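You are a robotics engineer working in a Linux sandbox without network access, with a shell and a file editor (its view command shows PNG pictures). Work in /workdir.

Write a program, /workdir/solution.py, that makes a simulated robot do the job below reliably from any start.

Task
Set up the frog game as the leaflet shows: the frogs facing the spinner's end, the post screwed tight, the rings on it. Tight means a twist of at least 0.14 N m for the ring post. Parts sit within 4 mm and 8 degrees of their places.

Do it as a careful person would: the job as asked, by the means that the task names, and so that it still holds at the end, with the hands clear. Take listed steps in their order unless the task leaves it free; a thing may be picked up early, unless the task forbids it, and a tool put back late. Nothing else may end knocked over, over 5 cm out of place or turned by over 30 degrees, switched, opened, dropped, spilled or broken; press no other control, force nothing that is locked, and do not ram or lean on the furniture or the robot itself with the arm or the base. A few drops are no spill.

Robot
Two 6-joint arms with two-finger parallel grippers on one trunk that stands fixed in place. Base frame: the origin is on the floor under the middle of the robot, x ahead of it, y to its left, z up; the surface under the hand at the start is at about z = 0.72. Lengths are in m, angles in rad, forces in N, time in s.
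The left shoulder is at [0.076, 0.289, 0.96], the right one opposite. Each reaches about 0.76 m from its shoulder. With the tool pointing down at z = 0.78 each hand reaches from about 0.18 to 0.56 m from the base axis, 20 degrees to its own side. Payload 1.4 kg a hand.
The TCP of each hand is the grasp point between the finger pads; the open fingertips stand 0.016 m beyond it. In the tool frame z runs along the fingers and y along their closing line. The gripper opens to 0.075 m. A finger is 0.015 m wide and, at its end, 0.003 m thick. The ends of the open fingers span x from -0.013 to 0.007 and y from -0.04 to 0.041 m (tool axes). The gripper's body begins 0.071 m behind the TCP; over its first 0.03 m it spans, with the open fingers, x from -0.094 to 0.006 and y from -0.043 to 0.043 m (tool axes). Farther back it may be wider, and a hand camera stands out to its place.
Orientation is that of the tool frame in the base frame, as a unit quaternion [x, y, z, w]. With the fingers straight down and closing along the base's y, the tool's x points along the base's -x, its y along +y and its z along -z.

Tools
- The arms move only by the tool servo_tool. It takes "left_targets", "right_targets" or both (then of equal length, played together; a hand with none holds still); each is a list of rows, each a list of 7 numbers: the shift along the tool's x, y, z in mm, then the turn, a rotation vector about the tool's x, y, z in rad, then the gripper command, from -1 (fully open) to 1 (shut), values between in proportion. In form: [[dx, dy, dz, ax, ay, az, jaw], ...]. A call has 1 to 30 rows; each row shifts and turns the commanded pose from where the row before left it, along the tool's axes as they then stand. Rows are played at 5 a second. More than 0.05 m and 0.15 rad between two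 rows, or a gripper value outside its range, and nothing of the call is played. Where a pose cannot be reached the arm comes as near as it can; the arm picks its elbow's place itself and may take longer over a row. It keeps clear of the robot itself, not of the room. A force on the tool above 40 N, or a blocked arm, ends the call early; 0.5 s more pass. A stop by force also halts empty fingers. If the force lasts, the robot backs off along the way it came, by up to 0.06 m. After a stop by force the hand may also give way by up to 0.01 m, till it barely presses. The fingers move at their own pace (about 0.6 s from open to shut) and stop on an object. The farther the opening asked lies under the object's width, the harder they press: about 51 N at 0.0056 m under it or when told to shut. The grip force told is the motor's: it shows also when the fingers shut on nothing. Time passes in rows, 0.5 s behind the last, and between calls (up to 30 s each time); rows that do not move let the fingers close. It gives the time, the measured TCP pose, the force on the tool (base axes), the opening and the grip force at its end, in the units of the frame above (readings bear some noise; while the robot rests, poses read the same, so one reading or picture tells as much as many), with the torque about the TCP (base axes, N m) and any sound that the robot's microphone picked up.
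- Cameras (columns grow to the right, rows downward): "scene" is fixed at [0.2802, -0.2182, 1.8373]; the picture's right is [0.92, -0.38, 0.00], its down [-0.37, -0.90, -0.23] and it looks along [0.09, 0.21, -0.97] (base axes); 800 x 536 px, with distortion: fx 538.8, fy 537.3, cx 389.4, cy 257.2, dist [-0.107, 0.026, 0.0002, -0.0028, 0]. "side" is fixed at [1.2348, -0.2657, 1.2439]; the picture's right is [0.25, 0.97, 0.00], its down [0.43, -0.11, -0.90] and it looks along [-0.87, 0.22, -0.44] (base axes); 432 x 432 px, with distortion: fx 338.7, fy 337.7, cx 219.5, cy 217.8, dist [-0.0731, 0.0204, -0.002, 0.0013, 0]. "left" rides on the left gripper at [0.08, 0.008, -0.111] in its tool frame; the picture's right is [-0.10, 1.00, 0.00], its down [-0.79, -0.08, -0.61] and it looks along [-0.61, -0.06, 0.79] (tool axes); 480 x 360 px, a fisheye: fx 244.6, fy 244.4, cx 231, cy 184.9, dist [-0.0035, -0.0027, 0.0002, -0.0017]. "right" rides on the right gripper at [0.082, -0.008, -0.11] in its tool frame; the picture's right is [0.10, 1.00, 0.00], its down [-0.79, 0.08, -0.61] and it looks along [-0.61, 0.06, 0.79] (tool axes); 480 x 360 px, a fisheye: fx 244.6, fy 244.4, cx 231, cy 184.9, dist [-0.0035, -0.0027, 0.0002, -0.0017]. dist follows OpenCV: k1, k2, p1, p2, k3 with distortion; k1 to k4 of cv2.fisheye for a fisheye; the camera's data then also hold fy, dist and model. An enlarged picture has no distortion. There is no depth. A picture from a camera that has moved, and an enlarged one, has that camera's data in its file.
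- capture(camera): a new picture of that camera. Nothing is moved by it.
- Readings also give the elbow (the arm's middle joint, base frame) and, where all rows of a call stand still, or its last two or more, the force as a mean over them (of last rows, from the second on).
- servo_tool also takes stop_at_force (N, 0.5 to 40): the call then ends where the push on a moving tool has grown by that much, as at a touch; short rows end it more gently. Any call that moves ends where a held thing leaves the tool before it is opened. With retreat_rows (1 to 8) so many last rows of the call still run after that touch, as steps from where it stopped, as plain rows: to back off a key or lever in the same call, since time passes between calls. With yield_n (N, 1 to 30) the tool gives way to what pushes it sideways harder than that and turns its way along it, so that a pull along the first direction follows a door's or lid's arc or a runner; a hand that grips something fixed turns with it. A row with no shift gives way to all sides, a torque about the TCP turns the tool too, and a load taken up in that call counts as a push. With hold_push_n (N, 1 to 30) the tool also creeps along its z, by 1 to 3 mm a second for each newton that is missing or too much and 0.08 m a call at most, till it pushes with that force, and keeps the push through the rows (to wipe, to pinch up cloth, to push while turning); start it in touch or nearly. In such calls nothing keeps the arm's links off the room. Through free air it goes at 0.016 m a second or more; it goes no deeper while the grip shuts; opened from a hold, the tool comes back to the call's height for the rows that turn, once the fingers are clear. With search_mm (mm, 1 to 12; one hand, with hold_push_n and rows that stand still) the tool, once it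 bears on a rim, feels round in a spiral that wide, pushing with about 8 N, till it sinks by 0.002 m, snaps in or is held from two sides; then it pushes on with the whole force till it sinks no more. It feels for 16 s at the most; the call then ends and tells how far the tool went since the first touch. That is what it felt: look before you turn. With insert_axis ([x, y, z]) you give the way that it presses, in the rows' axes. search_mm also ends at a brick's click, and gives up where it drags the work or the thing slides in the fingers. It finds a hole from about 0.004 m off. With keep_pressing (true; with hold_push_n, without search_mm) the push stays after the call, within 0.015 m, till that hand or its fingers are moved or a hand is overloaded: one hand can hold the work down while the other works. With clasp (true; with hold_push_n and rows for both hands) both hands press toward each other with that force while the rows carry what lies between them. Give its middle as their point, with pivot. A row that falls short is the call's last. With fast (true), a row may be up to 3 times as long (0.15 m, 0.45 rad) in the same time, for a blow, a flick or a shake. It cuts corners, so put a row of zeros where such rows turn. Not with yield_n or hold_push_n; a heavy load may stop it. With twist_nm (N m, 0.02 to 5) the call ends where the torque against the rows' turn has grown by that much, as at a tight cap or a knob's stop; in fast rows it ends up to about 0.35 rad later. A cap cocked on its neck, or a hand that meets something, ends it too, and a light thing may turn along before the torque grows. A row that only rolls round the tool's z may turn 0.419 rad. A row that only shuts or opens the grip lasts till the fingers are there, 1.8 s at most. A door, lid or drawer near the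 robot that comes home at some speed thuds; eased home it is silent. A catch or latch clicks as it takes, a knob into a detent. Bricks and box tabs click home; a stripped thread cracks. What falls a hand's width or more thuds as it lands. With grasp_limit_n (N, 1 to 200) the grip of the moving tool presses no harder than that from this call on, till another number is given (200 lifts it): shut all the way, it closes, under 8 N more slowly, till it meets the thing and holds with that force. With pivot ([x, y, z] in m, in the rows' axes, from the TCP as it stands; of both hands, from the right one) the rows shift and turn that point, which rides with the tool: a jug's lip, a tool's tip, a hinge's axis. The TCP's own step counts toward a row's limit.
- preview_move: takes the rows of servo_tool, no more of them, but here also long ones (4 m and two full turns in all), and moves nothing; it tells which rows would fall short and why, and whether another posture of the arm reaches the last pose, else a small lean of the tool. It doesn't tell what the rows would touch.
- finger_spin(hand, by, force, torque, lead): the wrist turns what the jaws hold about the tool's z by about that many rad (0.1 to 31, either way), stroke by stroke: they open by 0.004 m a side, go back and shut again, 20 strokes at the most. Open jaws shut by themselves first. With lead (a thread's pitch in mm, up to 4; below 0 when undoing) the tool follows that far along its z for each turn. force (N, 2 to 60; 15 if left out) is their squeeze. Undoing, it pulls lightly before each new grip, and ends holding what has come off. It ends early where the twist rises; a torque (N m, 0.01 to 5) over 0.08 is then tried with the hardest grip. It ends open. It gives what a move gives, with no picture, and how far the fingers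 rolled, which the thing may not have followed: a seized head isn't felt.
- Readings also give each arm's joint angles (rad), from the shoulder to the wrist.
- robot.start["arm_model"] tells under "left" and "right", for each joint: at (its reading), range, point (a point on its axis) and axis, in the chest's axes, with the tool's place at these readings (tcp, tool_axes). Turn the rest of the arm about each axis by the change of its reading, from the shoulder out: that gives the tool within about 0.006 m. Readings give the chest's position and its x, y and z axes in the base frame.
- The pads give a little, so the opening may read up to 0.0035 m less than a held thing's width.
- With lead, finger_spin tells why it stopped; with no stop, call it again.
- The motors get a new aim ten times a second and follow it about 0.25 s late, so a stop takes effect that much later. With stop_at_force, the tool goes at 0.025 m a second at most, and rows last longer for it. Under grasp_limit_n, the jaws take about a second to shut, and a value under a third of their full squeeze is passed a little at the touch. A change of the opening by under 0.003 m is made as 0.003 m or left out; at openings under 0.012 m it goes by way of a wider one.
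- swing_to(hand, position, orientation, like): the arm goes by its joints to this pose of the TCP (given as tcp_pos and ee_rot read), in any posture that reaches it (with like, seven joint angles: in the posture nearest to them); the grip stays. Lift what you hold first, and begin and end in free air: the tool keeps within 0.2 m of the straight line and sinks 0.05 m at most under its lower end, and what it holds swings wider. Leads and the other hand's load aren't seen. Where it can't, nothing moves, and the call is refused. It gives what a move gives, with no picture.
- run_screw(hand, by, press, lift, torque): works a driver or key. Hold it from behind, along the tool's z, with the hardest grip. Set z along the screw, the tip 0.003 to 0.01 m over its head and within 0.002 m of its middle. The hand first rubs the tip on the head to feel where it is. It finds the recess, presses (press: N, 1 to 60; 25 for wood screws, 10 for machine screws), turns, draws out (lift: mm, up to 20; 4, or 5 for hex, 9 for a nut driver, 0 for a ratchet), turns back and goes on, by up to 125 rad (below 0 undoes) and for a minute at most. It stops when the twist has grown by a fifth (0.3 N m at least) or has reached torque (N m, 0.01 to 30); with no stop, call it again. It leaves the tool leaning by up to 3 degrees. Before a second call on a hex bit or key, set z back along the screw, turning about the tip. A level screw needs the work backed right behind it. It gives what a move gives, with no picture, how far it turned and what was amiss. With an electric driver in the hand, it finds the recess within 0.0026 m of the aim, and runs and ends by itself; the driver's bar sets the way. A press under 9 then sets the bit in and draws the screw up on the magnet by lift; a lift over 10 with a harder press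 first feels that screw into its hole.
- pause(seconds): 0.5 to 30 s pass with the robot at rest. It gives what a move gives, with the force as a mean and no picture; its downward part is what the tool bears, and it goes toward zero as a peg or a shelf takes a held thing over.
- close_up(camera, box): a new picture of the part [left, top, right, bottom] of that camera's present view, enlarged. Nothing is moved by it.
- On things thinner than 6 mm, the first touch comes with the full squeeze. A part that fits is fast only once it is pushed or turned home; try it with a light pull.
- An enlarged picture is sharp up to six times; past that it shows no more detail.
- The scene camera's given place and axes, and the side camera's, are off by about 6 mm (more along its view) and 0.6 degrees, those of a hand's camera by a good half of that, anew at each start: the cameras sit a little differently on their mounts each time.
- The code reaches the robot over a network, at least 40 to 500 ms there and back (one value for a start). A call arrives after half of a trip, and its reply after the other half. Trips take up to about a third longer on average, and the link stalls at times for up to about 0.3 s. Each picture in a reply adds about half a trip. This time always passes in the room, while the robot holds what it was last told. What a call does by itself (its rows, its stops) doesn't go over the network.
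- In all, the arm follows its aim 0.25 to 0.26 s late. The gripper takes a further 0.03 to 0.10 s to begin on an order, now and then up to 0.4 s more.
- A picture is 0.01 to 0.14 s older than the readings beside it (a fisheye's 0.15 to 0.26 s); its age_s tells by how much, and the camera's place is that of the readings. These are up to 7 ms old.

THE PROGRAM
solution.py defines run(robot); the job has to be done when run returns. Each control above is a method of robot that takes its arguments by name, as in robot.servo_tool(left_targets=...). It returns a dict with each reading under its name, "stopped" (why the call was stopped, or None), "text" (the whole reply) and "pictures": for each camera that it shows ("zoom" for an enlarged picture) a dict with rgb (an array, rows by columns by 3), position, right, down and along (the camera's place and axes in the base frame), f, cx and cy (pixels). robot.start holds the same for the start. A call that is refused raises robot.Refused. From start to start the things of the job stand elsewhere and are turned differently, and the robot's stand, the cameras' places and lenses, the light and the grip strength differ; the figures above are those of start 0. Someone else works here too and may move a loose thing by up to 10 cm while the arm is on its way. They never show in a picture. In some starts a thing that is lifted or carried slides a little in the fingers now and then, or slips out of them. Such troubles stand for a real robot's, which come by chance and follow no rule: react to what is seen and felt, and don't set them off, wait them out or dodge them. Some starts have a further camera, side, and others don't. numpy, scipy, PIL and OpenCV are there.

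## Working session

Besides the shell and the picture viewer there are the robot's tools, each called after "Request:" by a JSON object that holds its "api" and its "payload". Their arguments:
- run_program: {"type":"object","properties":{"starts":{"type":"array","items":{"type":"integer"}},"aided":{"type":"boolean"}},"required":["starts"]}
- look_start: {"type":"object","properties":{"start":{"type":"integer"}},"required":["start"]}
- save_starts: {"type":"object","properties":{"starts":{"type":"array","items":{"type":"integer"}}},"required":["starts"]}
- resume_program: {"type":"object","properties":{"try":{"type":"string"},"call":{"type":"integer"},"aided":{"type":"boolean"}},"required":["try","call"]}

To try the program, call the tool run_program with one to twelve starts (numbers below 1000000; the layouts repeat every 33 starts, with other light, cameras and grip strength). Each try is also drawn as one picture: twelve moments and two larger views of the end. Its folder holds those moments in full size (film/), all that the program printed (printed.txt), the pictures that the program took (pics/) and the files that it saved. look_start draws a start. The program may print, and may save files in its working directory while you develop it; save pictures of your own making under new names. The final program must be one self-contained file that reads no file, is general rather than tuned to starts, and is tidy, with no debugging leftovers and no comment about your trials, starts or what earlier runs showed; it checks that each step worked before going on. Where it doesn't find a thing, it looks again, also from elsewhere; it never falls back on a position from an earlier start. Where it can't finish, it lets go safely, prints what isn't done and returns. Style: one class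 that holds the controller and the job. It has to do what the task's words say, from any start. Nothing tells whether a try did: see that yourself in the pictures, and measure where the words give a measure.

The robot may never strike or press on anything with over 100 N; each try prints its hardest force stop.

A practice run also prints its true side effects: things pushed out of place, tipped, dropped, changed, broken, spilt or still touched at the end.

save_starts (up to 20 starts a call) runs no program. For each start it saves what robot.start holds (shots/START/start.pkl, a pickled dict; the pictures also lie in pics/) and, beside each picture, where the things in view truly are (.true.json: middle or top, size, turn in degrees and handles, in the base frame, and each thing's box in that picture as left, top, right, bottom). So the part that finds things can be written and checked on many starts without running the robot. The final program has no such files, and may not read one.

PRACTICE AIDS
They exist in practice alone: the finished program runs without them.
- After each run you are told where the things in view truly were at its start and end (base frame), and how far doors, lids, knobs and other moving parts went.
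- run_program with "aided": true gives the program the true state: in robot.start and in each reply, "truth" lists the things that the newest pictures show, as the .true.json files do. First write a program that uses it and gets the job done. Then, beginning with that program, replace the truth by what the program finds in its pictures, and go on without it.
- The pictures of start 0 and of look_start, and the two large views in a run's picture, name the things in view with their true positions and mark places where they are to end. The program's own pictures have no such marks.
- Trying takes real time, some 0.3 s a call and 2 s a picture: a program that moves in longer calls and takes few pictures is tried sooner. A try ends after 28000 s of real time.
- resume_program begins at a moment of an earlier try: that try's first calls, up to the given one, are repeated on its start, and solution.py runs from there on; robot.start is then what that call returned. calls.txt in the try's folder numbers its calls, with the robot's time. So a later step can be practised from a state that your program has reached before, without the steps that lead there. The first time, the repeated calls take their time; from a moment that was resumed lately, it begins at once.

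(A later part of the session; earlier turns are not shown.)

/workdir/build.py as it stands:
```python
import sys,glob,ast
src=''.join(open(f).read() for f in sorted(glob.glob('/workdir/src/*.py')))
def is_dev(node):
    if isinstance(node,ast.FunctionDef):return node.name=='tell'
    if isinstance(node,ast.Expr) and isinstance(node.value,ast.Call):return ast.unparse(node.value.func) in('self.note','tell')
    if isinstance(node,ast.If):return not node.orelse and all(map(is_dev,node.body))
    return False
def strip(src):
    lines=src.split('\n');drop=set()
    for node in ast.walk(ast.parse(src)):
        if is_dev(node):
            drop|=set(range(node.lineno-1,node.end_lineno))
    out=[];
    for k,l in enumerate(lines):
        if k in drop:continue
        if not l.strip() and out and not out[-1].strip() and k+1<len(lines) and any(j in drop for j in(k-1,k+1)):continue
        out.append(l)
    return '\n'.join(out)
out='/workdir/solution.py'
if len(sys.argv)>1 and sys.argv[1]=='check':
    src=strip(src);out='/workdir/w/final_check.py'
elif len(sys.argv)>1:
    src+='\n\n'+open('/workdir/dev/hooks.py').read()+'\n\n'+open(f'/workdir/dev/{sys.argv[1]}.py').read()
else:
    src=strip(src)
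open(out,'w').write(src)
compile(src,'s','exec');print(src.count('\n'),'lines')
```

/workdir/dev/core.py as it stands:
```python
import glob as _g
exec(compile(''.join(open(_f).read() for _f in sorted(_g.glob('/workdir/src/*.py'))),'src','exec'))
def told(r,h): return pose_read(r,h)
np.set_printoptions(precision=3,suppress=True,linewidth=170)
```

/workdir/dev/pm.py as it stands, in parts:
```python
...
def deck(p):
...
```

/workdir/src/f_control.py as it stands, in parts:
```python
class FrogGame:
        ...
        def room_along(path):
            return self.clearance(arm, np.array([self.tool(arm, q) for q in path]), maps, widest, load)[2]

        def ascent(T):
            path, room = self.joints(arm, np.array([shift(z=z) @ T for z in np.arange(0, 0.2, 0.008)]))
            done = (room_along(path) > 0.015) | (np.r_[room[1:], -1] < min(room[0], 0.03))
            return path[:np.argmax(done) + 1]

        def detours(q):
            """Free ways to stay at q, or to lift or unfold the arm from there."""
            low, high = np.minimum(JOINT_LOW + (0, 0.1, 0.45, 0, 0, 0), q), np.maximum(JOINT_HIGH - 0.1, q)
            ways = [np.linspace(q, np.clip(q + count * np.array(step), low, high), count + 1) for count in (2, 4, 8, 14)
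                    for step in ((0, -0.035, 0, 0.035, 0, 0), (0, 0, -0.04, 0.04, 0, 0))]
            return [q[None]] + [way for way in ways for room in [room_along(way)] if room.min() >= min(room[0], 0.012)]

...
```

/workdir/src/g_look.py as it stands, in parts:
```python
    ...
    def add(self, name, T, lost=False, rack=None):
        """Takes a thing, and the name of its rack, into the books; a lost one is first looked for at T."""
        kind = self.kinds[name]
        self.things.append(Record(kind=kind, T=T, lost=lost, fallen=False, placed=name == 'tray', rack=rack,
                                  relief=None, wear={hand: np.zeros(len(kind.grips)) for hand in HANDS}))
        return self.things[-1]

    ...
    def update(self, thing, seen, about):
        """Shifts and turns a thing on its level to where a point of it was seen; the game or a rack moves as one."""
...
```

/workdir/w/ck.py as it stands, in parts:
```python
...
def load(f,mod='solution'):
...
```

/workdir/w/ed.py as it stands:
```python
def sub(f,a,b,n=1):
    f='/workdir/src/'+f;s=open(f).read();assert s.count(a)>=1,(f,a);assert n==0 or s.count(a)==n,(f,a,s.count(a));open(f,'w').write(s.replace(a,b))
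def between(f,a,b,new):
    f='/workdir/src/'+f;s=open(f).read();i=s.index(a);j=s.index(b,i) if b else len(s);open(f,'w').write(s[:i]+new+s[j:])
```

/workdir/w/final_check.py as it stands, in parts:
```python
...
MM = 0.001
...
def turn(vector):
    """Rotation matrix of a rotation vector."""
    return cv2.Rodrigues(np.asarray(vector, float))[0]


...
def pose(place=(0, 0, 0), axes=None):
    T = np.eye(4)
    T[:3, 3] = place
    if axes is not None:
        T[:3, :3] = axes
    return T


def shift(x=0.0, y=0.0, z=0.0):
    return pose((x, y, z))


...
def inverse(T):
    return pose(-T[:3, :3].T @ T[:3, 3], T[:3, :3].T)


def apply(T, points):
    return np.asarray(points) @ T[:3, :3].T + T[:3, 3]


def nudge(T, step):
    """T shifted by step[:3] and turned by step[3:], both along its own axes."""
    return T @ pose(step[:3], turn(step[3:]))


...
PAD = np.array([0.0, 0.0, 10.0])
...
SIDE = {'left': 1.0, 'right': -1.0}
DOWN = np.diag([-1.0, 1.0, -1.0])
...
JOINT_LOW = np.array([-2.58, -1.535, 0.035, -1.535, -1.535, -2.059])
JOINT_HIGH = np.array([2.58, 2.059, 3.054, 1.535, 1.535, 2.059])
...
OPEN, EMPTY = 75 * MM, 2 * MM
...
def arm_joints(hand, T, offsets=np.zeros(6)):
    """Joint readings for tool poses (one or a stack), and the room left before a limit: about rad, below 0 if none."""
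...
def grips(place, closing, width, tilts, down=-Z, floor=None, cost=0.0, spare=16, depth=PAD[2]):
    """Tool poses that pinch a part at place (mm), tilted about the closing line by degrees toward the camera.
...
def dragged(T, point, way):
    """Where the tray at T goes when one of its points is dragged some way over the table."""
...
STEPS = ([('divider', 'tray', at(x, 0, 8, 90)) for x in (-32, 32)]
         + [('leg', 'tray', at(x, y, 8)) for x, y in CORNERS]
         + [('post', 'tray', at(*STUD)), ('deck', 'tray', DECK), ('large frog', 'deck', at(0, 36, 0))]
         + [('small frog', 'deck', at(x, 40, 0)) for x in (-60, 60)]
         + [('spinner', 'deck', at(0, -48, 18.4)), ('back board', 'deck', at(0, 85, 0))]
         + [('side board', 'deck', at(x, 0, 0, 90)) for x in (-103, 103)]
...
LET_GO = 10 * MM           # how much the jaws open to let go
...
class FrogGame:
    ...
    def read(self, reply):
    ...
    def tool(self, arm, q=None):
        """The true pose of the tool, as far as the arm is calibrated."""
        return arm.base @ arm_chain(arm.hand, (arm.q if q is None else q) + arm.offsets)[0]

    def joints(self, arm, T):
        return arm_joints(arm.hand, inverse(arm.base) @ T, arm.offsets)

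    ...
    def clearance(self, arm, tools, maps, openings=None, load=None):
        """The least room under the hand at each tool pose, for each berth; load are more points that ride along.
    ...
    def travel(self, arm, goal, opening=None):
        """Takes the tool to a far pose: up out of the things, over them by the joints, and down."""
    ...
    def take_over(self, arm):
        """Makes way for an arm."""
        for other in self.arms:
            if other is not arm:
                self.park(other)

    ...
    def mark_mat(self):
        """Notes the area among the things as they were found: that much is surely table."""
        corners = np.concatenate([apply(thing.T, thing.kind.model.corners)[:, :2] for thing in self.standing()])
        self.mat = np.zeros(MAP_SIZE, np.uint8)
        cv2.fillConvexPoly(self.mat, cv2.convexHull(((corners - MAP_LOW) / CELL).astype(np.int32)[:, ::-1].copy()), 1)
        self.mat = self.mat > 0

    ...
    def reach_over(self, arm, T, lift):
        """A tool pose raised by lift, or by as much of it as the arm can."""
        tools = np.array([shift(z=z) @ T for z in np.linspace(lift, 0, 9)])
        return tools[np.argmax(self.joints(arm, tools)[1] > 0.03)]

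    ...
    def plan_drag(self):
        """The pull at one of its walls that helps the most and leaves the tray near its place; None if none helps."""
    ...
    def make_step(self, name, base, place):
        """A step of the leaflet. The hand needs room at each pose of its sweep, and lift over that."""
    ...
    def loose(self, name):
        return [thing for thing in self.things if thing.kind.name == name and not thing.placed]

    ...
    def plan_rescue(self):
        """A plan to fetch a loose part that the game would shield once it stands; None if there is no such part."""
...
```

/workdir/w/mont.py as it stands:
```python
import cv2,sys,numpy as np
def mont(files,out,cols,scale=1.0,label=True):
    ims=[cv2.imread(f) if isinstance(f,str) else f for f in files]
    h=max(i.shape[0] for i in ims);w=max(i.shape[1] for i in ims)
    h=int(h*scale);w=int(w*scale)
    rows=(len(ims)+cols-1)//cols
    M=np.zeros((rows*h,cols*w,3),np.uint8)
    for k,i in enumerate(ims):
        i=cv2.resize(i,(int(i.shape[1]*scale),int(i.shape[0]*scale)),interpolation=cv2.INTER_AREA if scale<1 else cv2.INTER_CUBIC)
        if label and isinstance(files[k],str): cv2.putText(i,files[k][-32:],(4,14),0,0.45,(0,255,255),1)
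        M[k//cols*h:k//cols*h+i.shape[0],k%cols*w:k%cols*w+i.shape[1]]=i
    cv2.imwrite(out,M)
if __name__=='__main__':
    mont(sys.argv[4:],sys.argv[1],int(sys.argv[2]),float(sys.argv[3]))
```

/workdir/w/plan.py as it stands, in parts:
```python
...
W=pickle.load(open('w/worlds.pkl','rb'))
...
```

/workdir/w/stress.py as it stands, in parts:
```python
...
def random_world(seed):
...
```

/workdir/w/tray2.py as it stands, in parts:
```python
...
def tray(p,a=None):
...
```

View /workdir/runs/056_start18/film.png

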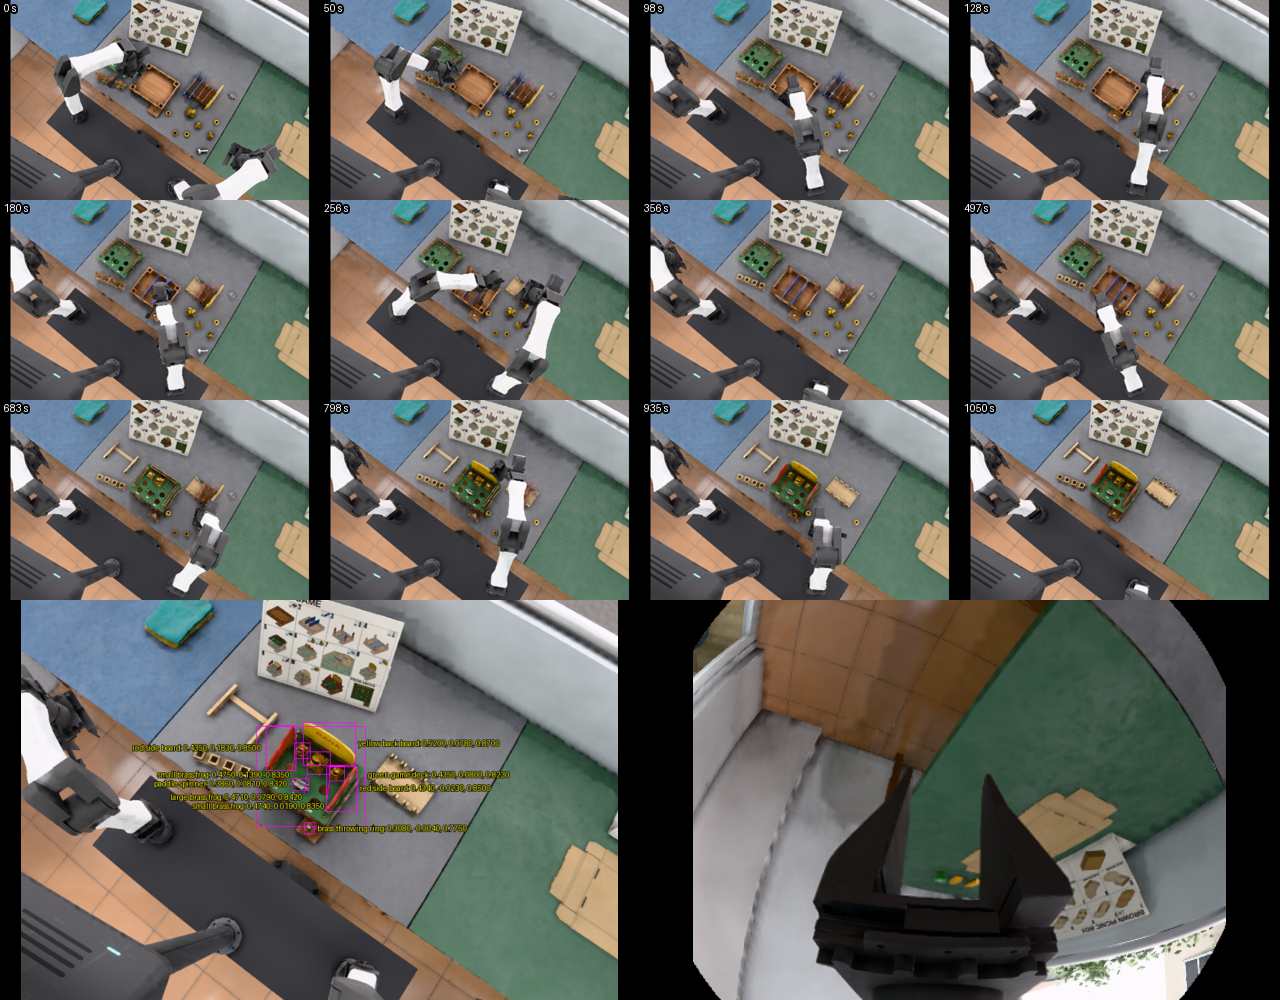

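Request:
{"api": "run_program", "payload": {"starts": [19,20]}}

```text
start 19: the program ran to its end; ended at 1133 s after 608 calls; force stops 0; side effects: none; picture: runs/057_start19/film.png
truly, at the start (base frame, m): green game deck middle [0.506, 0.412, 0.76], turned -95.0 degrees; blue lane divider middle [0.508, -0.062, 0.748], turned 0.0 degrees; red side board middle [0.508, -0.138, 0.763], turned 0.0 degrees; blue lane divider middle [0.508, -0.1, 0.748], turned 0.0 degrees; red side board middle [0.508, -0.176, 0.763], turned 0.0 degrees; yellow back board middle [0.508, -0.214, 0.783], turned 0.0 degrees; game leg middle [0.323, 0.425, 0.77], turned -98.0 degrees; game leg middle [0.316, 0.374, 0.77], turned -98.0 degrees; game leg middle [0.309, 0.322, 0.77], turned -98.0 degrees; game leg middle [0.301, 0.271, 0.77], turned -98.0 degrees; large brass frog middle [0.353, -0.08, 0.749], turned -86.0 degrees; small brass frog middle [0.285, -0.223, 0.742], turned 3.0 degrees; small brass frog middle [0.433, -0.331, 0.742], turned 102.0 degrees; paddle spinner middle [0.52, -0.345, 0.73], turned -32.0 degrees; brass throwing ring middle [0.635, 0.033, 0.724], turned 120.0 degrees; brass throwing ring middle [0.291, -0.319, 0.724], turned -108.0 degrees
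truly, at the end (base frame, m): green game deck middle [0.454, 0.1, 0.823], turned -90.0 degrees; blue lane divider middle [0.454, 0.132, 0.752], turned 0.0 degrees; red side board middle [0.454, 0.203, 0.85], turned 0.0 degrees; blue lane divider middle [0.454, 0.068, 0.752], turned 0.0 degrees; red side board middle [0.453, -0.006, 0.85], turned 0.0 degrees; yellow back board middle [0.539, 0.1, 0.87], turned 90.0 degrees; game leg middle [0.538, 0.202, 0.775], turned -180.0 degrees; game leg middle [0.537, -0.003, 0.775], turned -180.0 degrees; game leg middle [0.371, -0.003, 0.775], turned 180.0 degrees; game leg middle [0.372, 0.203, 0.775], turned 180.0 degrees; large brass frog middle [0.49, 0.1, 0.842], turned -90.0 degrees; small brass frog middle [0.494, 0.161, 0.835], turned -90.0 degrees; small brass frog middle [0.494, 0.04, 0.835], turned -90.0 degrees; paddle spinner middle [0.406, 0.101, 0.832], turned -91.0 degrees; brass throwing ring middle [0.326, 0.015, 0.757], turned 120.0 degrees; brass throwing ring middle [0.326, 0.015, 0.748], turned -17.0 degrees
DONE

start 20: the program ran to its end; ended at 1075 s after 562 calls; force stops 0; side effects: none; picture: runs/057_start20/film.png
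truly, at the start (base frame, m): green game deck middle [0.536, 0.452, 0.76], turned -88.0 degrees; blue lane divider middle [0.579, -0.014, 0.748], turned -7.0 degrees; red side board middle [0.569, -0.089, 0.763], turned -7.0 degrees; blue lane divider middle [0.574, -0.052, 0.748], turned -7.0 degrees; red side board middle [0.564, -0.127, 0.763], turned -7.0 degrees; yellow back board middle [0.559, -0.165, 0.783], turned -7.0 degrees; game leg middle [0.341, 0.469, 0.77], turned -83.0 degrees; game leg middle [0.347, 0.417, 0.77], turned -83.0 degrees; game leg middle [0.354, 0.366, 0.77], turned -83.0 degrees; game leg middle [0.36, 0.314, 0.77], turned -83.0 degrees; large brass frog middle [0.376, -0.287, 0.749], turned 0.0 degrees; small brass frog middle [0.436, -0.043, 0.742], turned -139.0 degrees; small brass frog middle [0.621, -0.251, 0.742], turned -100.0 degrees; paddle spinner middle [0.703, -0.199, 0.73], turned -31.0 degrees; brass throwing ring middle [0.325, -0.008, 0.724], turned 170.0 degrees; brass throwing ring middle [0.376, -0.08, 0.724], turned -105.0 degrees
truly, at the end (base frame, m): green game deck middle [0.479, 0.143, 0.823], turned -96.0 degrees; blue lane divider middle [0.482, 0.174, 0.752], turned -6.0 degrees; red side board middle [0.489, 0.246, 0.85], turned -6.0 degrees; blue lane divider middle [0.476, 0.111, 0.752], turned -6.0 degrees; red side board middle [0.468, 0.041, 0.85], turned -6.0 degrees; yellow back board middle [0.563, 0.134, 0.87], turned 84.0 degrees; game leg middle [0.572, 0.237, 0.775], turned 174.0 degrees; game leg middle [0.551, 0.032, 0.775], turned 174.0 degrees; game leg middle [0.407, 0.253, 0.775], turned 84.0 degrees; game leg middle [0.386, 0.048, 0.775], turned -96.0 degrees; large brass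 frog middle [0.514, 0.14, 0.842], turned -95.0 degrees; small brass frog middle [0.525, 0.199, 0.835], turned -96.0 degrees; small brass frog middle [0.512, 0.079, 0.835], turned -96.0 degrees; paddle spinner middle [0.43, 0.146, 0.832], turned -96.0 degrees; brass throwing ring middle [0.343, 0.071, 0.775], turned 6.0 degrees; brass throwing ring middle [0.343, 0.071, 0.766], turned 111.0 degrees
DONE
```

```bash
cd /workdir; cat w/tr.sh w/tries.sh; for s in 19 20; do echo == $s; grep -hE "TROUBLE|tighten|tight way|astray=True|watch|misfits|dragged" runs/057_start$s/trace.txt | cut -c1-150;  done; w/tries.sh 056; w/tries.sh 057_start19; w/tries.sh 057_start20; python3 w/mont.py w/m.png 2 1 $(ls runs/057_start19/film/* | tail -n 3 | head -1) $(ls runs/057_start20/film/* | tail -n 3| head -1); ls runs/057_start19/film
```

```text
#!/bin/bash
grep -E "TROUBLE|plan|drag|pull|watch|checkpoint|REPLY|tight|slid=True|jiggled|astray=True|misfits|spot|ring down|FAILED|Error" runs/$1*/trace.txt | cut -c1-${2:-150}
#!/bin/bash
awk '/\] over /{n++} /== checkpoint/{printf "%s:%d ",$3,n;n=0} END{print ""}' runs/$1*/trace.txt
== 19
[26 49s] misfits m=[1.3  0.68 1.13 0.63 0.52] off=[  4.07  -0.17  -3.86  -6.14  32.83 -22.27] base=[ 3.16 -8.41  1.1  -0.37  0.64  0.  ]
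[38 82s] misfits m=[1.2  0.75 1.07 0.98 1.39] off=[  6.87   2.82  -0.26 -20.66   2.63 -26.95] base=[ 12.31 -12.6   -0.91  -6.02  -6.02   0.  ]
[302 592s] tighten angle=0.02 M=0.3 w=22.7
[303 592s] tighten angle=0.04 M=0.48 w=22.7
[352 682s] TROUBLE the small frog is not seen where it was 
[502 953s]   other sup=0.95 n=153 sh=0.74 off=[ 1.92 -3.91  1.31 -5.32 -4.87  1.32] z=[2.3  5.66 7.04] astray=True
[594 1109s] tight way spare=-52.44
== 20
[20 46s] misfits m=[1.67 1.   1.13 0.67 0.83] off=[ 13.87   5.06  14.22  31.86 -13.8  -49.99] base=[ 15.01   4.2   -2.22   3.01 -13.69   0.  ]
[32 75s] misfits m=[1.12 1.69 1.28 0.8  1.34] off=[-7.58 10.72 -0.24  1.61 27.82 18.77] base=[ 1.52 -5.62 -0.72 -9.1  -7.78  0.  ]
[54 106s] dragged moved=[  8.67 -27.24   0.     0.     0.    -5.62]
[262 514s] tighten angle=0.02 M=0.29 w=22.8
[263 515s] tighten angle=0.04 M=0.49 w=22.8
[378 737s] TROUBLE the spinner is not seen where it was 
-1:0 0:0 1:1 2:1 3:1 4:1 5:1 6:1 7:1 8:1 9:1 10:1 11:1 12:1 13:1 14:1 15:1 16:1 17:1 18:1 19:1 
-1:0 0:0 1:1 2:1 3:1 4:1 5:1 6:1 7:1 8:1 9:1 10:1 11:1 12:1 13:1 14:1 15:1 16:1 17:1 18:1 19:1 
-1:0 0:0 1:1 2:1 3:1 4:1 5:1 6:1 7:1 8:1 9:1 10:1 11:1 12:1 13:1 14:1 15:1 16:1 17:1 18:1 19:1 
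00_0s.png
01_39s.png
02_79s.png
03_127s.png
04_179s.png
05_253s.png
06_395s.png
07_560s.png
08_730s.png
09_854s.png
10_999s.png
11_1133s.png
```

```bash
cd /workdir; sed -n '/^\[48[0-9] /,/^\[51[0-9] /p' runs/057_start19/trace.txt | cut -c1-170; echo; sed -n '/^\[58[0-9] /,$p' runs/057_start19/trace.txt | cut -c1-170; python3 w/mont.py w/m.png 2 1 runs/057_start19/film/11* runs/057_start20/film/11*
```

```text
[480 915s] locate side board sup=0.99 n=188 sh=0.90 off=[ 0.96 -1.74  2.43 -0.43  0.12  0.18]
[482 920s] edge-on sup=0.92 n=122 sh=1.00 off=[ 0.92  3.03  1.15 -0.03  0.    0.37]
[487 926s] at grip index=28 closing=90.0 miss=[3.92 0.99 0.53 0.   0.49 0.29]
[488 927s] shut width=5.0 force=56.2 miss=[ 3.43  1.69  1.18 -0.11  0.49  0.23]
[491 935s] held side board sup=0.71 n=61 sh=0.51 off=[-0.06 -0.19  0.76 -0.15 -0.04  0.03] slid=False
[491 935s] locate deck sup=0.78 n=459 sh=0.35 off=[0.05 0.69 0.06 0.19 0.09 0.12]
[492 937s] over     low=[-3.4  -2.46 15.61] high=[-3.29 -4.68 20.34] rot=[19.93 -1.89  1.33] sides=[-1 -1]
[493 938s] landed   low=[-6.15 -1.08 10.28] high=[-5.97 -3.34 16.74] rot=[19.64 -2.65  1.47] sides=[-1 -1]
[494 940s] corner   low=[1.38 0.32 7.3 ] high=[ 1.48 -1.29 12.05] rot=[20.44 -1.95  1.08] sides=[-1 -1]
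[495 942s] level    low=[ 3.83 -0.88  6.72] high=[ 3.84 -2.4   5.38] rot=[20.69  0.7   0.56] sides=[-1 -1]
[496 944s] edge     low=[2.59 0.59 6.63] high=[2.61 0.71 4.74] rot=[20.09  0.81 -0.2 ] sides=[-1 -1]
[497 945s] upright  low=[3.37 0.96 4.25] high=[3.38 1.94 2.37] rot=[-0.33  0.83 -0.43] sides=[-1 -1]
[498 947s] home     low=[ 2.53  0.61 -0.34] high=[ 2.53  1.41 -1.69] rot=[-0.09  0.59 -0.35] sides=[-1 -1]
[502 953s] locate deck sup=0.71 n=364 sh=0.26 off=[ 2.62 -2.58  1.53  0.2  -0.14  0.23]
[502 953s] inspect sup=0.90 n=146 sh=0.65 off=[-0.23 -0.35 -0.13 -0.63 -0.39 -0.16]
[502 953s]   other sup=0.95 n=153 sh=0.74 off=[ 1.92 -3.91  1.31 -5.32 -4.87  1.32] z=[2.3  5.66 7.04] astray=True
[504 957s] locate deck sup=0.72 n=409 sh=0.29 off=[ 3.74 -4.87  1.28 -0.21 -0.42 -0.05]
[504 957s] inspect sup=0.94 n=149 sh=0.72 off=[-0.5   0.17 -0.14 -0.04  0.08 -0.21]
[504 957s]   other sup=0.93 n=150 sh=0.72 off=[-0.49  0.17 -0.09 -0.08  0.08 -0.22] z=[0.51 0.41 0.23] astray=False
== checkpoint 14 call 504 cpu 114
[504 957s] plan side board hand=right cost=1.72 rest=False tilt=26.0 rough=False
[507 970s] locate side board sup=0.99 n=194 sh=0.93 off=[-2.21  4.25  0.87 -0.46 -0.14  0.05]
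[509 974s] edge-on sup=0.95 n=142 sh=1.00 off=[ 1.26 -4.26 -0.15 -0.08  0.37 -0.38]
[511 977s] at grip index=25 closing=90.0 miss=[ 0.08  0.18 -0.18  0.06  0.35 -0.29]

[580 1084s] held ring sup=0.83 n=130 sh=0.88 off=[ 0.66  0.99  0.83 -0.16  0.22  0.  ] slid=False
[580 1084s] locate deck sup=0.89 n=112 sh=0.09 off=[-0.73 -1.32 -0.13 -0.06  0.35  0.04]
[581 1085s] over     off=[-0.31  0.18 19.36 -0.32 -0.17  0.13]
[582 1087s] landed   off=[ 0.1  -0.29  4.38  0.23 -0.11  0.05]
[583 1088s] home     off=[ 0.23 -0.71 -3.82  0.07 -0.05  0.06]
[583 1088s] ring down=-14.0 left=0.0
[587 1093s] locate deck sup=1.00 n=32 sh=0.02 off=[ 0.08 -0.32 -1.03  0.31  0.32  0.1 ]
[587 1093s] inspect sup=0.87 n=81 sh=0.55 off=[-1.25  1.37  1.34 -0.26  0.26  0.01]
[587 1093s]   other sup=0.89 n=84 sh=0.57 off=[-0.93  2.44  4.34  0.52  0.24 -0.83] z=[1.36 1.25 1.36] astray=False
== checkpoint 18 call 587 cpu 125
[587 1093s] plan ring hand=right cost=2.68 rest=False tilt=47.0 rough=False
[589 1101s] locate ring sup=0.95 n=138 sh=1.00 off=[ 1.26 -1.61  1.79 -0.37 -0.51  0.  ]
[592 1105s] at grip index=178 closing=105.0 miss=[ 0.22 -0.59 -0.64  0.1   0.03 -0.18]
[593 1106s] shut width=27.0 force=55.9 miss=[-1.44 -0.09 -0.22  0.04 -0.17 -0.07]
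[594 1109s] tight way spare=-52.44
[596 1114s] held ring sup=0.86 n=114 sh=0.93 off=[ 0.15 -0.54  0.51  0.4   0.27 -0.  ] slid=False
[596 1114s] locate tray sup=0.76 n=551 sh=0.57 off=[-1.71  2.74 -0.65  0.   -0.18 -0.05]
[600 1119s] over     off=[-0.93  0.42 20.42 -0.07  0.27  0.1 ]
[601 1121s] landed   off=[ 0.12 -0.86  4.32  0.05 -0.1   0.17]
[602 1122s] home     off=[ 0.3  -1.35 -1.85  0.02 -0.2   0.25]
[602 1122s] ring down=-6.0 left=0.0
[606 1127s] locate tray sup=0.78 n=486 sh=0.50 off=[ 0.05 -0.51 -0.23  0.27 -0.23  0.09]
[606 1127s] inspect sup=0.83 n=104 sh=0.74 off=[-0.32 -0.58 -0.4  -0.15 -0.03 -0.  ]
[606 1127s]   other sup=0.83 n=105 sh=0.75 off=[-0.21 -0.78 -0.32 -0.33 -0.12 -0.  ] z=[0.58 0.32 0.4 ] astray=False
== checkpoint 19 call 606 cpu 128
[608 1133s] end 
```

View /workdir/w/m.png

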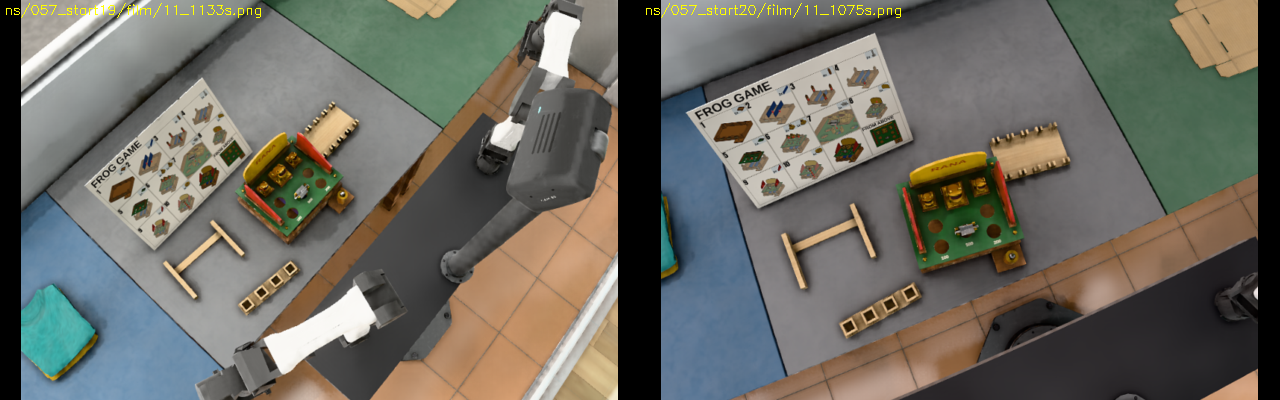

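```bash
cd /workdir; cat w/ck.py; cat w/stress.py | head -70; grep -h "tight way" runs/04[89]*/trace.txt runs/05*/trace.txt; nproc
```

```text
"""load a checkpoint offline"""
import sys,os,pickle,glob
import numpy as np
def load(f,mod='solution'):
    sys.path.insert(0,'/workdir')
    cwd=os.getcwd();os.makedirs('/tmp/ck',exist_ok=True);os.chdir('/tmp/ck')
    S=__import__(mod);os.chdir(cwd)
    g=S.FrogGame.__new__(S.FrogGame);g.kinds=S.make_kinds()
    u=S._U(open(f,'rb'));u.kinds=g.kinds;n,tag,st=u.load();vars(g).update(st);g.plate=S.relief(S.trunk_shape(),np.eye(4))
    g.guard=S.height_maps([S.relief(S.trunk_shape(),S.shift(x=-0.002,z=0.010))],0.0)
    for t in g.things:t.relief=None
    if abs(g.tray.T[2,3]-S.TABLE)<0.001:
        for t in g.things:
            if t.placed:t.T=S.shift(z=0.002)@t.T
        for a in g.arms:a.base=S.shift(z=0.002)@a.base
    g.note=lambda *a,**k:None
    return S,g
"""random layouts like the observed ones"""
from plan import *
from scipy.spatial import cKDTree
def dense(t):
    pts=[]
    for h in t.kind.model.hulls:
        c=cv2.convexHull((apply(t.T,h)[:,:2]*1e3).astype(np.float32))[:,0]
        for a,b in zip(c,np.roll(c,1,0)):pts+=list(np.linspace(a,b,int(np.linalg.norm(a-b)/3)+2))
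    return np.array(pts)
LOOSE=['large frog','small frog','small frog','post','spinner']+['ring']*4
def random_world(seed):
    rng=np.random.default_rng(seed);s=seed%12
    g.things=[];[g.add(n,T) for n,T in W[s] if n not in LOOSE]
    g.tray=g.things[0];g.deck=g.things[1];g.tray.T=shift(z=0.722-g.tray.T[2,3])@g.tray.T
    c=np.array([rng.uniform(0.41,0.575),rng.uniform(-0.01,0.165)]);d=c-g.tray.T[:2,3]
    for t in g.things:t.T=shift(*d)@t.T
    D=np.concatenate([dense(t) for t in g.things]);maps=g.maps()
    for n in LOOSE:
        k=g.kinds[n]
        while True:
            p=c+[rng.uniform(-0.19,0.2),rng.uniform(-0.48,-0.05)]
            if np.linalg.norm(p-(0.076,-0.289))>0.65 or p[0]<0.22:continue
            T=pose((*p,TABLE))@spin(Z*rng.uniform(0,7))@shift(*-apply(k.rests[0],k.middle)[:2])@k.rests[0]
            t=Record(kind=k,T=T);e=dense(t)
            if cKDTree(D).query(e)[0].min()>21 and headroom(maps,np.r_[p,TABLE+0.001])[0]>0:break
        g.add(n,T);D=np.r_[D,e]
    g.mark_mat()
if __name__=='__main__':
    for s in eval(sys.argv[1]):
        random_world(s);out=[]
        for t in g.things:
            if t.kind.name in LOOSE:
                maps=g.maps([t])
                c=min((g.rate_places(a,t.kind,[t.T],HOVER,maps)+t.kind.costs).min() for a in g.arms)
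                if c>5.5:out.append(f'{t.kind.name} {c:.1f} {(apply(t.T,t.kind.middle)[:2]*1e3).round()}')
        print(s,(g.tray.T[:2,3]*1e3).round(),out,flush=True)
[195 378s] tight way spare=-47.07
[594 1109s] tight way spare=-52.44
2
```

```bash
cd /workdir; grep -l "tight way" runs/*/trace.txt; grep -h -B4 -A3 "tight way" runs/04[89]*/trace.txt runs/05[0-6]*/trace.txt | cut -c1-140; cat > w/tw.py <<'E'
from ck import *
import glob
f=glob.glob('/workdir/runs/057_start19/ck_0587*')[0]
S,g=load(f);globals().update({k:v for k,v in vars(S).items() if not k.startswith('_') and k!='g'})
L=pickle.load(open('/workdir/runs/057_start19/log.pkl','rb'))
arm=g.arms[1]
ring=g.loose('ring')[0]
maps=g.maps([ring])
for e in L[590:597]:
    if 'right_tcp_pos' in e['reply']:
        g.read(e['reply']);T=g.tool(arm)
        print(e['n'],e['call'],len(e['kw'].get('right_targets',[])),(T[:3,3]*1e3).round(),T[:3,2].round(2),arm.q.round(2),g.joints(arm,T)[1].round(2),(g.clearance(arm,T[None],maps,0.027)*1e3).round().ravel(), e['reply']['right_contact_force'])
e=L[594];C=e['arms']['right']['command']
rows=e['kw']['right_targets'];C0=L[593]['arms']['right']['command']
for r in rows:
    C0=nudge(C0,np.r_[np.array(r[:3])*MM,r[3:6]]);q=arm_joints('right',C0)[0]-e['arms']['right']['bias'];T=g.tool(arm,q)
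    print((T[:3,3]*1e3).round(),T[:3,2].round(2),q.round(2),(g.clearance(arm,T[None],maps,0.027)*1e3).round().ravel())
E
cd w; python3 tw.py
```

```text
runs/056_start18/trace.txt
runs/057_start19/trace.txt
[187 366s] at grip index=881 closing=90.0 miss=[ 1.49 -0.26 -0.58  0.16  0.39  0.08]
[188 367s] shut width=10.6 force=55.0 miss=[ 0.6   2.94 -0.57 -0.88  0.34  0.01]
[191 373s] held post sup=0.84 n=140 sh=0.83 off=[ 0.02  0.64  0.72 -0.06 -0.01  0.33] slid=False
[195 378s] plan post hand=right cost=5.34 rest=True tilt=47.5 rough=False
[195 378s] tight way spare=-47.07
[198 394s] locate post sup=0.85 n=200 sh=1.00 off=[-1.07  0.87 -1.87  1.11 -0.17  0.44]
[204 401s] at grip index=894 closing=-90.0 miss=[-1.19 -0.57 -0.31 -0.09 -0.22  0.07]
[205 402s] shut width=10.3 force=54.5 miss=[-1.47 -1.76 -0.05  0.27 -0.29 -0.33]
591 servo_tool 5 [ 680. -231.  739.] [ 0.73  0.1  -0.68] [ 0.11  1.14  1.25 -0.06  0.01  0.05] 0.32 [3. 3. 3.] [-2.5, -0.4, 1.5]
592 servo_tool 2 [ 681. -231.  738.] [ 0.73  0.1  -0.68] [ 0.12  1.15  1.24 -0.05  0.01  0.05] 0.32 [3. 3. 3.] [-5.5, -0.4, 1.9]
593 servo_tool 1 [ 682. -230.  739.] [ 0.73  0.1  -0.67] [ 0.12  1.15  1.24 -0.05  0.01  0.04] 0.32 [4. 4. 4.] [-1.5, 0.5, 0.9]
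594 servo_tool 9 [ 680. -233.  793.] [ 0.72  0.1  -0.68] [0.11 1.03 1.23 0.08 0.01 0.05] 0.32 [58. 58. 58.] [-0.1, -0.7, -1.2]
595 servo_tool 24 [329.  10. 821.] [ 0.64  0.35 -0.69] [ 0.98  0.34  2.3  -0.25 -0.33 -0.3 ] 0.75 [35. 18. 10.] [0.5, -0.1, 0.6]
597 servo_tool 3 [331.  12. 812.] [ 0.62  0.36 -0.69] [ 0.96  0.38  2.3  -0.27 -0.31 -0.29] 0.74 [26.  9. -8.] [-1.2, -1.0, 0.5]
[ 680. -234.  824.] [ 0.73  0.1  -0.68] [0.11 0.96 1.23 0.14 0.02 0.05] [88. 88. 88.]
[ 672. -234.  866.] [ 0.73  0.1  -0.68] [0.11 0.87 1.23 0.24 0.02 0.05] [130. 130. 130.]
[ 661. -235.  907.] [ 0.73  0.1  -0.68] [0.11 0.78 1.23 0.33 0.02 0.05] [172. 172. 172.]
[ 646. -237.  947.] [ 0.73  0.1  -0.68] [0.11 0.68 1.23 0.43 0.02 0.05] [212. 212. 212.]
[ 627. -239.  985.] [ 0.73  0.1  -0.68] [0.11 0.59 1.23 0.52 0.02 0.05] [250. 250. 250.]
[ 608. -223.  998.] [ 0.72  0.11 -0.68] [ 0.15  0.52  1.28  0.55 -0.    0.03] [262. 262. 256.]
[ 596. -186.  981.] [ 0.72  0.13 -0.68] [ 0.22  0.5   1.37  0.47 -0.03  0.  ] [229. 229. 228.]
[ 579. -151.  963.] [ 0.71  0.16 -0.68] [ 0.3   0.48  1.47  0.4  -0.06 -0.03] [206. 206. 199.]
[ 558. -118.  945.] [ 0.7   0.18 -0.69] [ 0.38  0.46  1.57  0.32 -0.09 -0.06] [182. 182. 182.]
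[533. -88. 928.] [ 0.7   0.21 -0.69] [ 0.46  0.44  1.67  0.24 -0.12 -0.09] [186. 186. 173.]
[505. -61. 910.] [ 0.69  0.24 -0.69] [ 0.54  0.42  1.78  0.17 -0.16 -0.13] [130. 117. 106.]
[475. -39. 894.] [ 0.68  0.26 -0.69] [ 0.62  0.4   1.88  0.09 -0.19 -0.16] [45. 23.  4.]
[462. -30. 888.] [ 0.68  0.27 -0.69] [ 0.65  0.39  1.92  0.06 -0.2  -0.17] [ 5. -2. -5.]
[448. -23. 881.] [ 0.67  0.28 -0.69] [ 0.69  0.38  1.96  0.03 -0.21 -0.18] [-3. -5. -7.]
[434. -16. 874.] [ 0.67  0.29 -0.68] [ 0.72  0.37  2.   -0.   -0.23 -0.2 ] [-4. -5. -8.]
[419.  -9. 868.] [ 0.66  0.3  -0.68] [ 0.76  0.36  2.05 -0.04 -0.24 -0.21] [ 16.   4. -10.]
[404.  -4. 861.] [ 0.66  0.32 -0.68] [ 0.79  0.35  2.09 -0.07 -0.25 -0.23] [ -4. -11. -14.]
[389.   1. 855.] [ 0.66  0.33 -0.68] [ 0.83  0.34  2.14 -0.1  -0.27 -0.24] [-10. -13. -15.]
[373.   4. 849.] [ 0.65  0.34 -0.68] [ 0.87  0.33  2.18 -0.14 -0.28 -0.25] [  1.  -8. -16.]
[358.   7. 843.] [ 0.65  0.35 -0.68] [ 0.9   0.32  2.23 -0.17 -0.3  -0.27] [14.  9.  7.]
[342.   9. 837.] [ 0.64  0.36 -0.68] [ 0.94  0.31  2.28 -0.21 -0.31 -0.28] [17. 17.  8.]
[328.  10. 830.] [ 0.64  0.37 -0.68] [ 0.97  0.31  2.32 -0.25 -0.32 -0.3 ] [44. 24. 21.]
[327.   8. 820.] [ 0.63  0.36 -0.68] [ 0.97  0.34  2.32 -0.26 -0.32 -0.3 ] [34. 34. 12.]
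[327.   8. 819.] [ 0.63  0.36 -0.68] [ 0.97  0.34  2.32 -0.27 -0.32 -0.3 ] [33. 33. 10.]
```

```bash
cd /workdir/w; cat plan.py; sed -n 30,60p full.py; cat > trav.py <<'E'
"""offline: every travel of the job with perfect tracking; prints the tight ones"""
from stress import *
import plan as P
LOGS=[]
def follow(arm,path,speed=1.0,opening=None,free=True):
    if sys._getframe(1).f_code.co_name=='travel':
        f=sys._getframe(1).f_locals
        load=apply(arm.grip,arm.held.kind.skin) if arm.held else None
        r=g.clearance(arm,np.array([g.tool(arm,q) for q in path]),f['maps'],f['widest'],load)
        n=len(path);LOGS.append((CUR[0],f['best']*1e3,r[0].min()*1e3,min(r[0][0],r[0][-1])*1e3,n,time.time()-CUR[1]))
    arm.q=arm.aim=path[-1];arm.parked=False
    if opening is not None:arm.opening=arm.width=opening
g.follow=follow;CUR=['',0]
def go(tag,arm,T,opening=None):
    CUR[:]=tag,time.time();g.travel(arm,T,opening)
def carry(plan,goal,lift):
    arm,t=plan.arm,plan.thing;kind=t.kind;grip=kind.grips[plan.grip];planned=t.T@grip;name=kind.name
    corners=apply(t.T,kind.model.corners)
    l=np.clip(corners[:,2].max()+0.012-apply(planned,PAD*MM)[2],0.03,0.065)
    CUR[:]='park',time.time();g.take_over(arm)
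    go('to '+name,arm,g.reach_over(arm,planned,l),kind.openings[plan.grip])
    arm.q=arm.aim=g.joints(arm,g.reach_over(arm,planned,0.06))[0]
    arm.held=t;arm.grip=inverse(grip)@(inverse(plan.turn) if plan.rest is None else np.eye(4));arm.opening=0.0;arm.width=kind.widths[plan.grip]
    go('carry '+name,arm,shift(z=lift)@goal@inverse(arm.grip))
    tool=goal@inverse(arm.grip);arm.held=None;arm.opening=arm.width+LET_GO
    l=np.clip(apply(goal,kind.model.corners)[:,2].max()+0.015-apply(tool,PAD*MM)[2],0.03,0.07)
    arm.q=arm.aim=g.joints(arm,g.reach_over(arm,tool,l))[0];t.T=goal
def full(s):
    LOGS.clear();g.home=g.tray.T
    for a in g.arms:
        a.held=None;a.q=a.aim=g.joints(a,pose((0.15,0.53*SIDE[a.hand],1.02),turn(Z*SIDE[a.hand]*1.2)@turn(-Y*0.3)@DOWN))[0];a.parked=True;a.opening=a.width=OPEN
    for k in range(2):
        p=g.plan_drag()
        if p is None:break
        g.tray.T=dragged(g.tray.T,p.point,p.way)
    for i,row in enumerate(STEPS):
        for _ in range(5 if not g.deck.placed and i in(0,7) else 0):
            p=g.plan_rescue()
            if p is None:break
            carry(p,p.rest,0.02)
        step=g.make_step(*row);loose=g.loose(row[0])
        if not loose:continue
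        for k in range(4):
            plan=min((g.plan(t,step) for t in loose),key=lambda p:p.cost)
            if not np.isfinite(plan.cost):print('  noplan',row[0]);break
            if plan.rest is None:
                carry(plan,step.base.T@step.place,step.lift+0.003);break
            carry(plan,plan.rest,0.02);loose=[plan.thing]
        plan.thing.T=step.base.T@step.seat;plan.thing.placed=True
    A=np.array([l[1:] for l in LOGS])
    print(s,f'n={len(A)} len={A[:,3].mean():.0f} tmax={A[:,4].max():.1f}',[f'{l[0]} spare {l[1]:.0f} room {l[2]:.0f}/{l[3]:.0f}' for l in LOGS if l[1]<-3 or l[2]<min(l[3],3)-1],flush=True)
if __name__=='__main__':
    for s in eval(sys.argv[2]):
        if sys.argv[1]=='real':
            g.things=[];[g.add(n,T) for n,T in W[s]];g.tray=g.things[0];g.deck=g.things[1];g.tray.T=shift(z=0.722-g.tray.T[2,3])@g.tray.T;g.mark_mat()
        else:random_world(s)
        full(s)
E
(OMP_NUM_THREADS=1 python3 trav.py real "range(0,6)" > t1.txt 2>&1 & OMP_NUM_THREADS=1 python3 trav.py real "range(6,12)" > t2.txt 2>&1; wait); cat t1.txt t2.txt
```

```text
import sys,time;sys.path[:0]=['dev','w']
from fit import *
class R:pass
r=R();r.start=pickle.load(open('shots/0/start.pkl','rb'));g=FrogGame(r)
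g.note=lambda *a,**k:None
W=pickle.load(open('w/worlds.pkl','rb'))
def world(s):
    g.things=[];[g.add(n,T) for n,T in W[s]]
    g.tray=g.things[0];g.deck=g.things[1];g.tray.T=shift(z=0.722-g.tray.T[2,3])@g.tray.T
    g.mark_mat()
def job(s,only=None,first=0):
    out=[];t0=time.time()
    for i,row in enumerate(STEPS):
        step=g.make_step(*row);txt=''
        loose=[t for t in g.things if t.kind is step.kind and not t.placed]
        if not loose:continue
        plan=Record(thing=loose[0])
        if only is None or i in only:
          for k in range(4):
            plan=min((g.plan(t,step) for t in loose),key=lambda p:p.cost)
            if not np.isfinite(plan.cost):
                maps=g.maps([plan.thing])
                txt+='['+''.join(a.hand[0] for a in g.arms if np.isfinite(g.rate_places(a,step.kind,[plan.thing.T],HOVER,maps)).any())+''.join(a.hand[0].upper() for a,p in zip(g.arms,g.rate_step(step,maps)) if np.isfinite(p).any())+']';break
            txt+=f"{plan.arm.hand[0]}{plan.cost:.0f}/{np.degrees(np.arccos(-(plan.thing.T@step.kind.grips[plan.grip])[2,2])):.0f}"
            if plan.rest is None:break
            plan.thing.T=plan.rest;txt+='>'
          out.append(row[0][:2]+':'+txt)
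        plan.thing.T=step.base.T@step.place;plan.thing.placed=True
    print(s,f'{time.time()-t0:.0f}s',' '.join(out),flush=True)
if __name__=='__main__':
    only=eval(sys.argv[1]) if len(sys.argv)>1 else None
    for s in (eval(sys.argv[2]) if len(sys.argv)>2 else range(12)):world(s);job(s,only)
        rng=np.random.default_rng(s)
        for a in g.arms:a.offsets=rng.normal(0,1,6)*[0.005,0.01,0.005,0.05,0.02,0.05]
        (world if sys.argv[1]=='real' else random_world)(s);full(s)
Traceback (most recent call last):
  File "/workdir/w/trav.py", line 2, in <module>
    from stress import *
  File "/workdir/w/stress.py", line 2, in <module>
    from plan import *
  File "/workdir/w/plan.py", line 2, in <module>
    from fit import *
ModuleNotFoundError: No module named 'fit'
Traceback (most recent call last):
  File "/workdir/w/trav.py", line 2, in <module>
    from stress import *
  File "/workdir/w/stress.py", line 2, in <module>
    from plan import *
  File "/workdir/w/plan.py", line 2, in <module>
    from fit import *
ModuleNotFoundError: No module named 'fit'
```

```bash
cd /workdir; head -12 dev/fit.py w/fit.py 2>/dev/null; (OMP_NUM_THREADS=1 python3 w/trav.py real "range(0,6)" > w/t1.txt 2>&1 & OMP_NUM_THREADS=1 python3 w/trav.py real "range(6,12)" > w/t2.txt 2>&1; wait); cat w/t1.txt w/t2.txt
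```

```text
==> dev/fit.py <==
import sys;sys.path.insert(0,'/workdir/dev');sys.path.insert(0,'/workdir/w')
from core import *
from scipy.spatial import cKDTree
from mont import mont
import pickle
def draw(view,model,T,screens=(),s=2,img=None,col=None,gamma=1):
    im=cv2.resize(view.rgb[...,::-1],None,fx=s,fy=s,interpolation=cv2.INTER_CUBIC) if img is None else img
    if gamma!=1: im=(255*(im/255.)**gamma).astype(np.uint8)
    e=seen_edges(view,model,T,screens)
    for uv,n,k in zip(e.uv,e.normal,e.kind):
        q=(uv+0.5)*s-0.5;t=n[::-1]*[1,-1]*1.2
        cv2.line(im,tuple(np.round((q-t)*16).astype(int)),tuple(np.round((q+t)*16).astype(int)),col or ((255,0,255) if k else (255,255,0)),1,cv2.LINE_AA,4)
0 n=48 len=52 tmax=1.3 []
1 n=48 len=52 tmax=1.1 ['to leg spare -17 room 18/70']
2 n=46 len=47 tmax=0.7 []
3 n=49 len=58 tmax=1.8 []
4 n=52 len=55 tmax=0.9 []
5 n=61 len=46 tmax=1.4 []
6 n=50 len=48 tmax=0.8 []
7 n=59 len=49 tmax=1.3 []
8 n=53 len=54 tmax=1.1 []
9 n=52 len=54 tmax=2.5 []
10 n=48 len=51 tmax=1.0 ['carry ring spare -8 room 16/16', 'carry ring spare -29 room 16/16']
11 n=54 len=48 tmax=0.9 []
```

```bash
cd /workdir/w; python3 - <<'E'
from ed import *
between('f_control.py','''        def ascent(T):''','''        if best < 0: self.note('tight way\'''','''        def detours(q):
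            """Free ways to stay at q, or to lift or unfold the arm from there."""
            low, high = np.minimum(JOINT_LOW + (0, 0.1, 0.45, 0, 0, 0), q), np.maximum(JOINT_HIGH - 0.1, q)
            ways = [np.linspace(q, np.clip(q + count * np.array(step), low, high), count + 1) for count in (2, 4, 8, 14)
                    for step in ((0, -0.035, 0, 0.035, 0, 0), (0, 0, -0.04, 0.04, 0, 0))]
            return [q[None]] + [way for way in ways for room in [room_along(way)] if room.min() >= min(room[0], 0.012)]

        def ascents(T):
            """Ways from a tool pose straight up, just out of the things or higher, and then on by a detour."""
            path, room = self.joints(arm, np.array([shift(z=z) @ T for z in np.arange(0, 0.2, 0.008)]))
            top = np.argmax(np.r_[room[1:], -1] < min(room[0], 0.03))
            out = np.argmax(np.r_[room_along(path)[:top], 1] > 0.015)
            return [np.r_[path[:end], way] for end in {out, (2 * out + top) // 3, (out + 2 * top) // 3, top}
                    for way in detours(path[end])]

        best, path = -np.inf, None
        pairs = itertools.product(ascents(self.tool(arm, arm.aim)), ascents(goal))
        for up, down in sorted(pairs, key=lambda pair: sum(map(len, pair))):
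            steps = np.arange(int(np.abs(down[-1] - up[-1]).max() / 0.04) + 4)
            over = np.linspace(up[-1], down[-1], len(steps))
            spare = (room_along(over) - np.minimum(0.012 + 0.012 * np.minimum(steps, steps[::-1]), 0.03)).min()
            if spare > best:
                best, path = spare, np.r_[up, over, down[::-1]]
            if spare >= 0:
                break
''')
E
cd ..; cat dev/core.py | head; python3 build.py p3;  (OMP_NUM_THREADS=1 python3 w/trav.py real "[1,10,3,5,9]" > w/t1.txt 2>&1 & OMP_NUM_THREADS=1 python3 w/trav.py rand "range(100,106)" > w/t2.txt 2>&1; wait); cat w/t1.txt w/t2.txt
```

```text
import glob as _g
exec(compile(''.join(open(_f).read() for _f in sorted(_g.glob('/workdir/src/*.py'))),'src','exec'))
def told(r,h): return pose_read(r,h)
np.set_printoptions(precision=3,suppress=True,linewidth=170)
2438 lines
1 n=48 len=50 tmax=4.2 []
10 n=48 len=49 tmax=4.2 []
3 n=49 len=56 tmax=2.8 []
5 n=61 len=44 tmax=5.0 []
9 n=52 len=52 tmax=4.6 []
100 n=48 len=46 tmax=3.3 []
101 n=54 len=48 tmax=4.4 []
  noplan large frog
102 n=48 len=48 tmax=4.3 []
103 n=56 len=47 tmax=3.6 []
  noplan spinner
104 n=57 len=51 tmax=6.6 []
105 n=57 len=50 tmax=4.2 []
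```

```bash
cd /workdir; (OMP_NUM_THREADS=1 python3 w/full.py rand "[102,104,106,107,108,109]" > w/t1.txt 2>&1 & OMP_NUM_THREADS=1 python3 w/full.py rand "range(110,116)" > w/t2.txt 2>&1; wait); cat w/t1.txt w/t2.txt
```

```text
102 BAD 23s [436.  93.] la:[rLR [ 634. -283.]]
104 BAD 16s [548. 111.] DRAGr60 [-33.   2.] -13 sp:[LR [ 707. -173.]]
106 ok 12s [572.  -3.] DRAGr40 [-32.  -1.] -6 ba:r5/74
107 ok 18s [517.  74.] DRAGl30 [-26. -16.] -0 po:r16/32R>r5/48>r1/0 sm:r5/50
108 BAD 13s [551. 101.] DRAGl70 [-32. -18.] 15 le:l5/50 sm:[rL [ 496. -284.]] sp:[rLR [ 592. -325.]] ba:l5/74
109 ok 20s [500. 137.] DRAGl30 [-16.  -9.] -6
110 ok 12s [564.  80.] DRAGl40 DRAGr10 [-32. -17.] -4 ba:r5/74 si:r7/66
111 ok 29s [435.  20.]
112 ok 31s [429. 138.] DRAGl40 [-24. -15.] 7
113 ok 24s [422.  16.] sm:r15/26R>r2/18
114 ok 18s [530.  15.] DRAGr40 [-32.  -1.] -7 la:r13/44R>r2/34
115 ok 18s [526.  96.] DRAGl30 [-25. -16.] -1 ba:r5/74 si:r5/66
```

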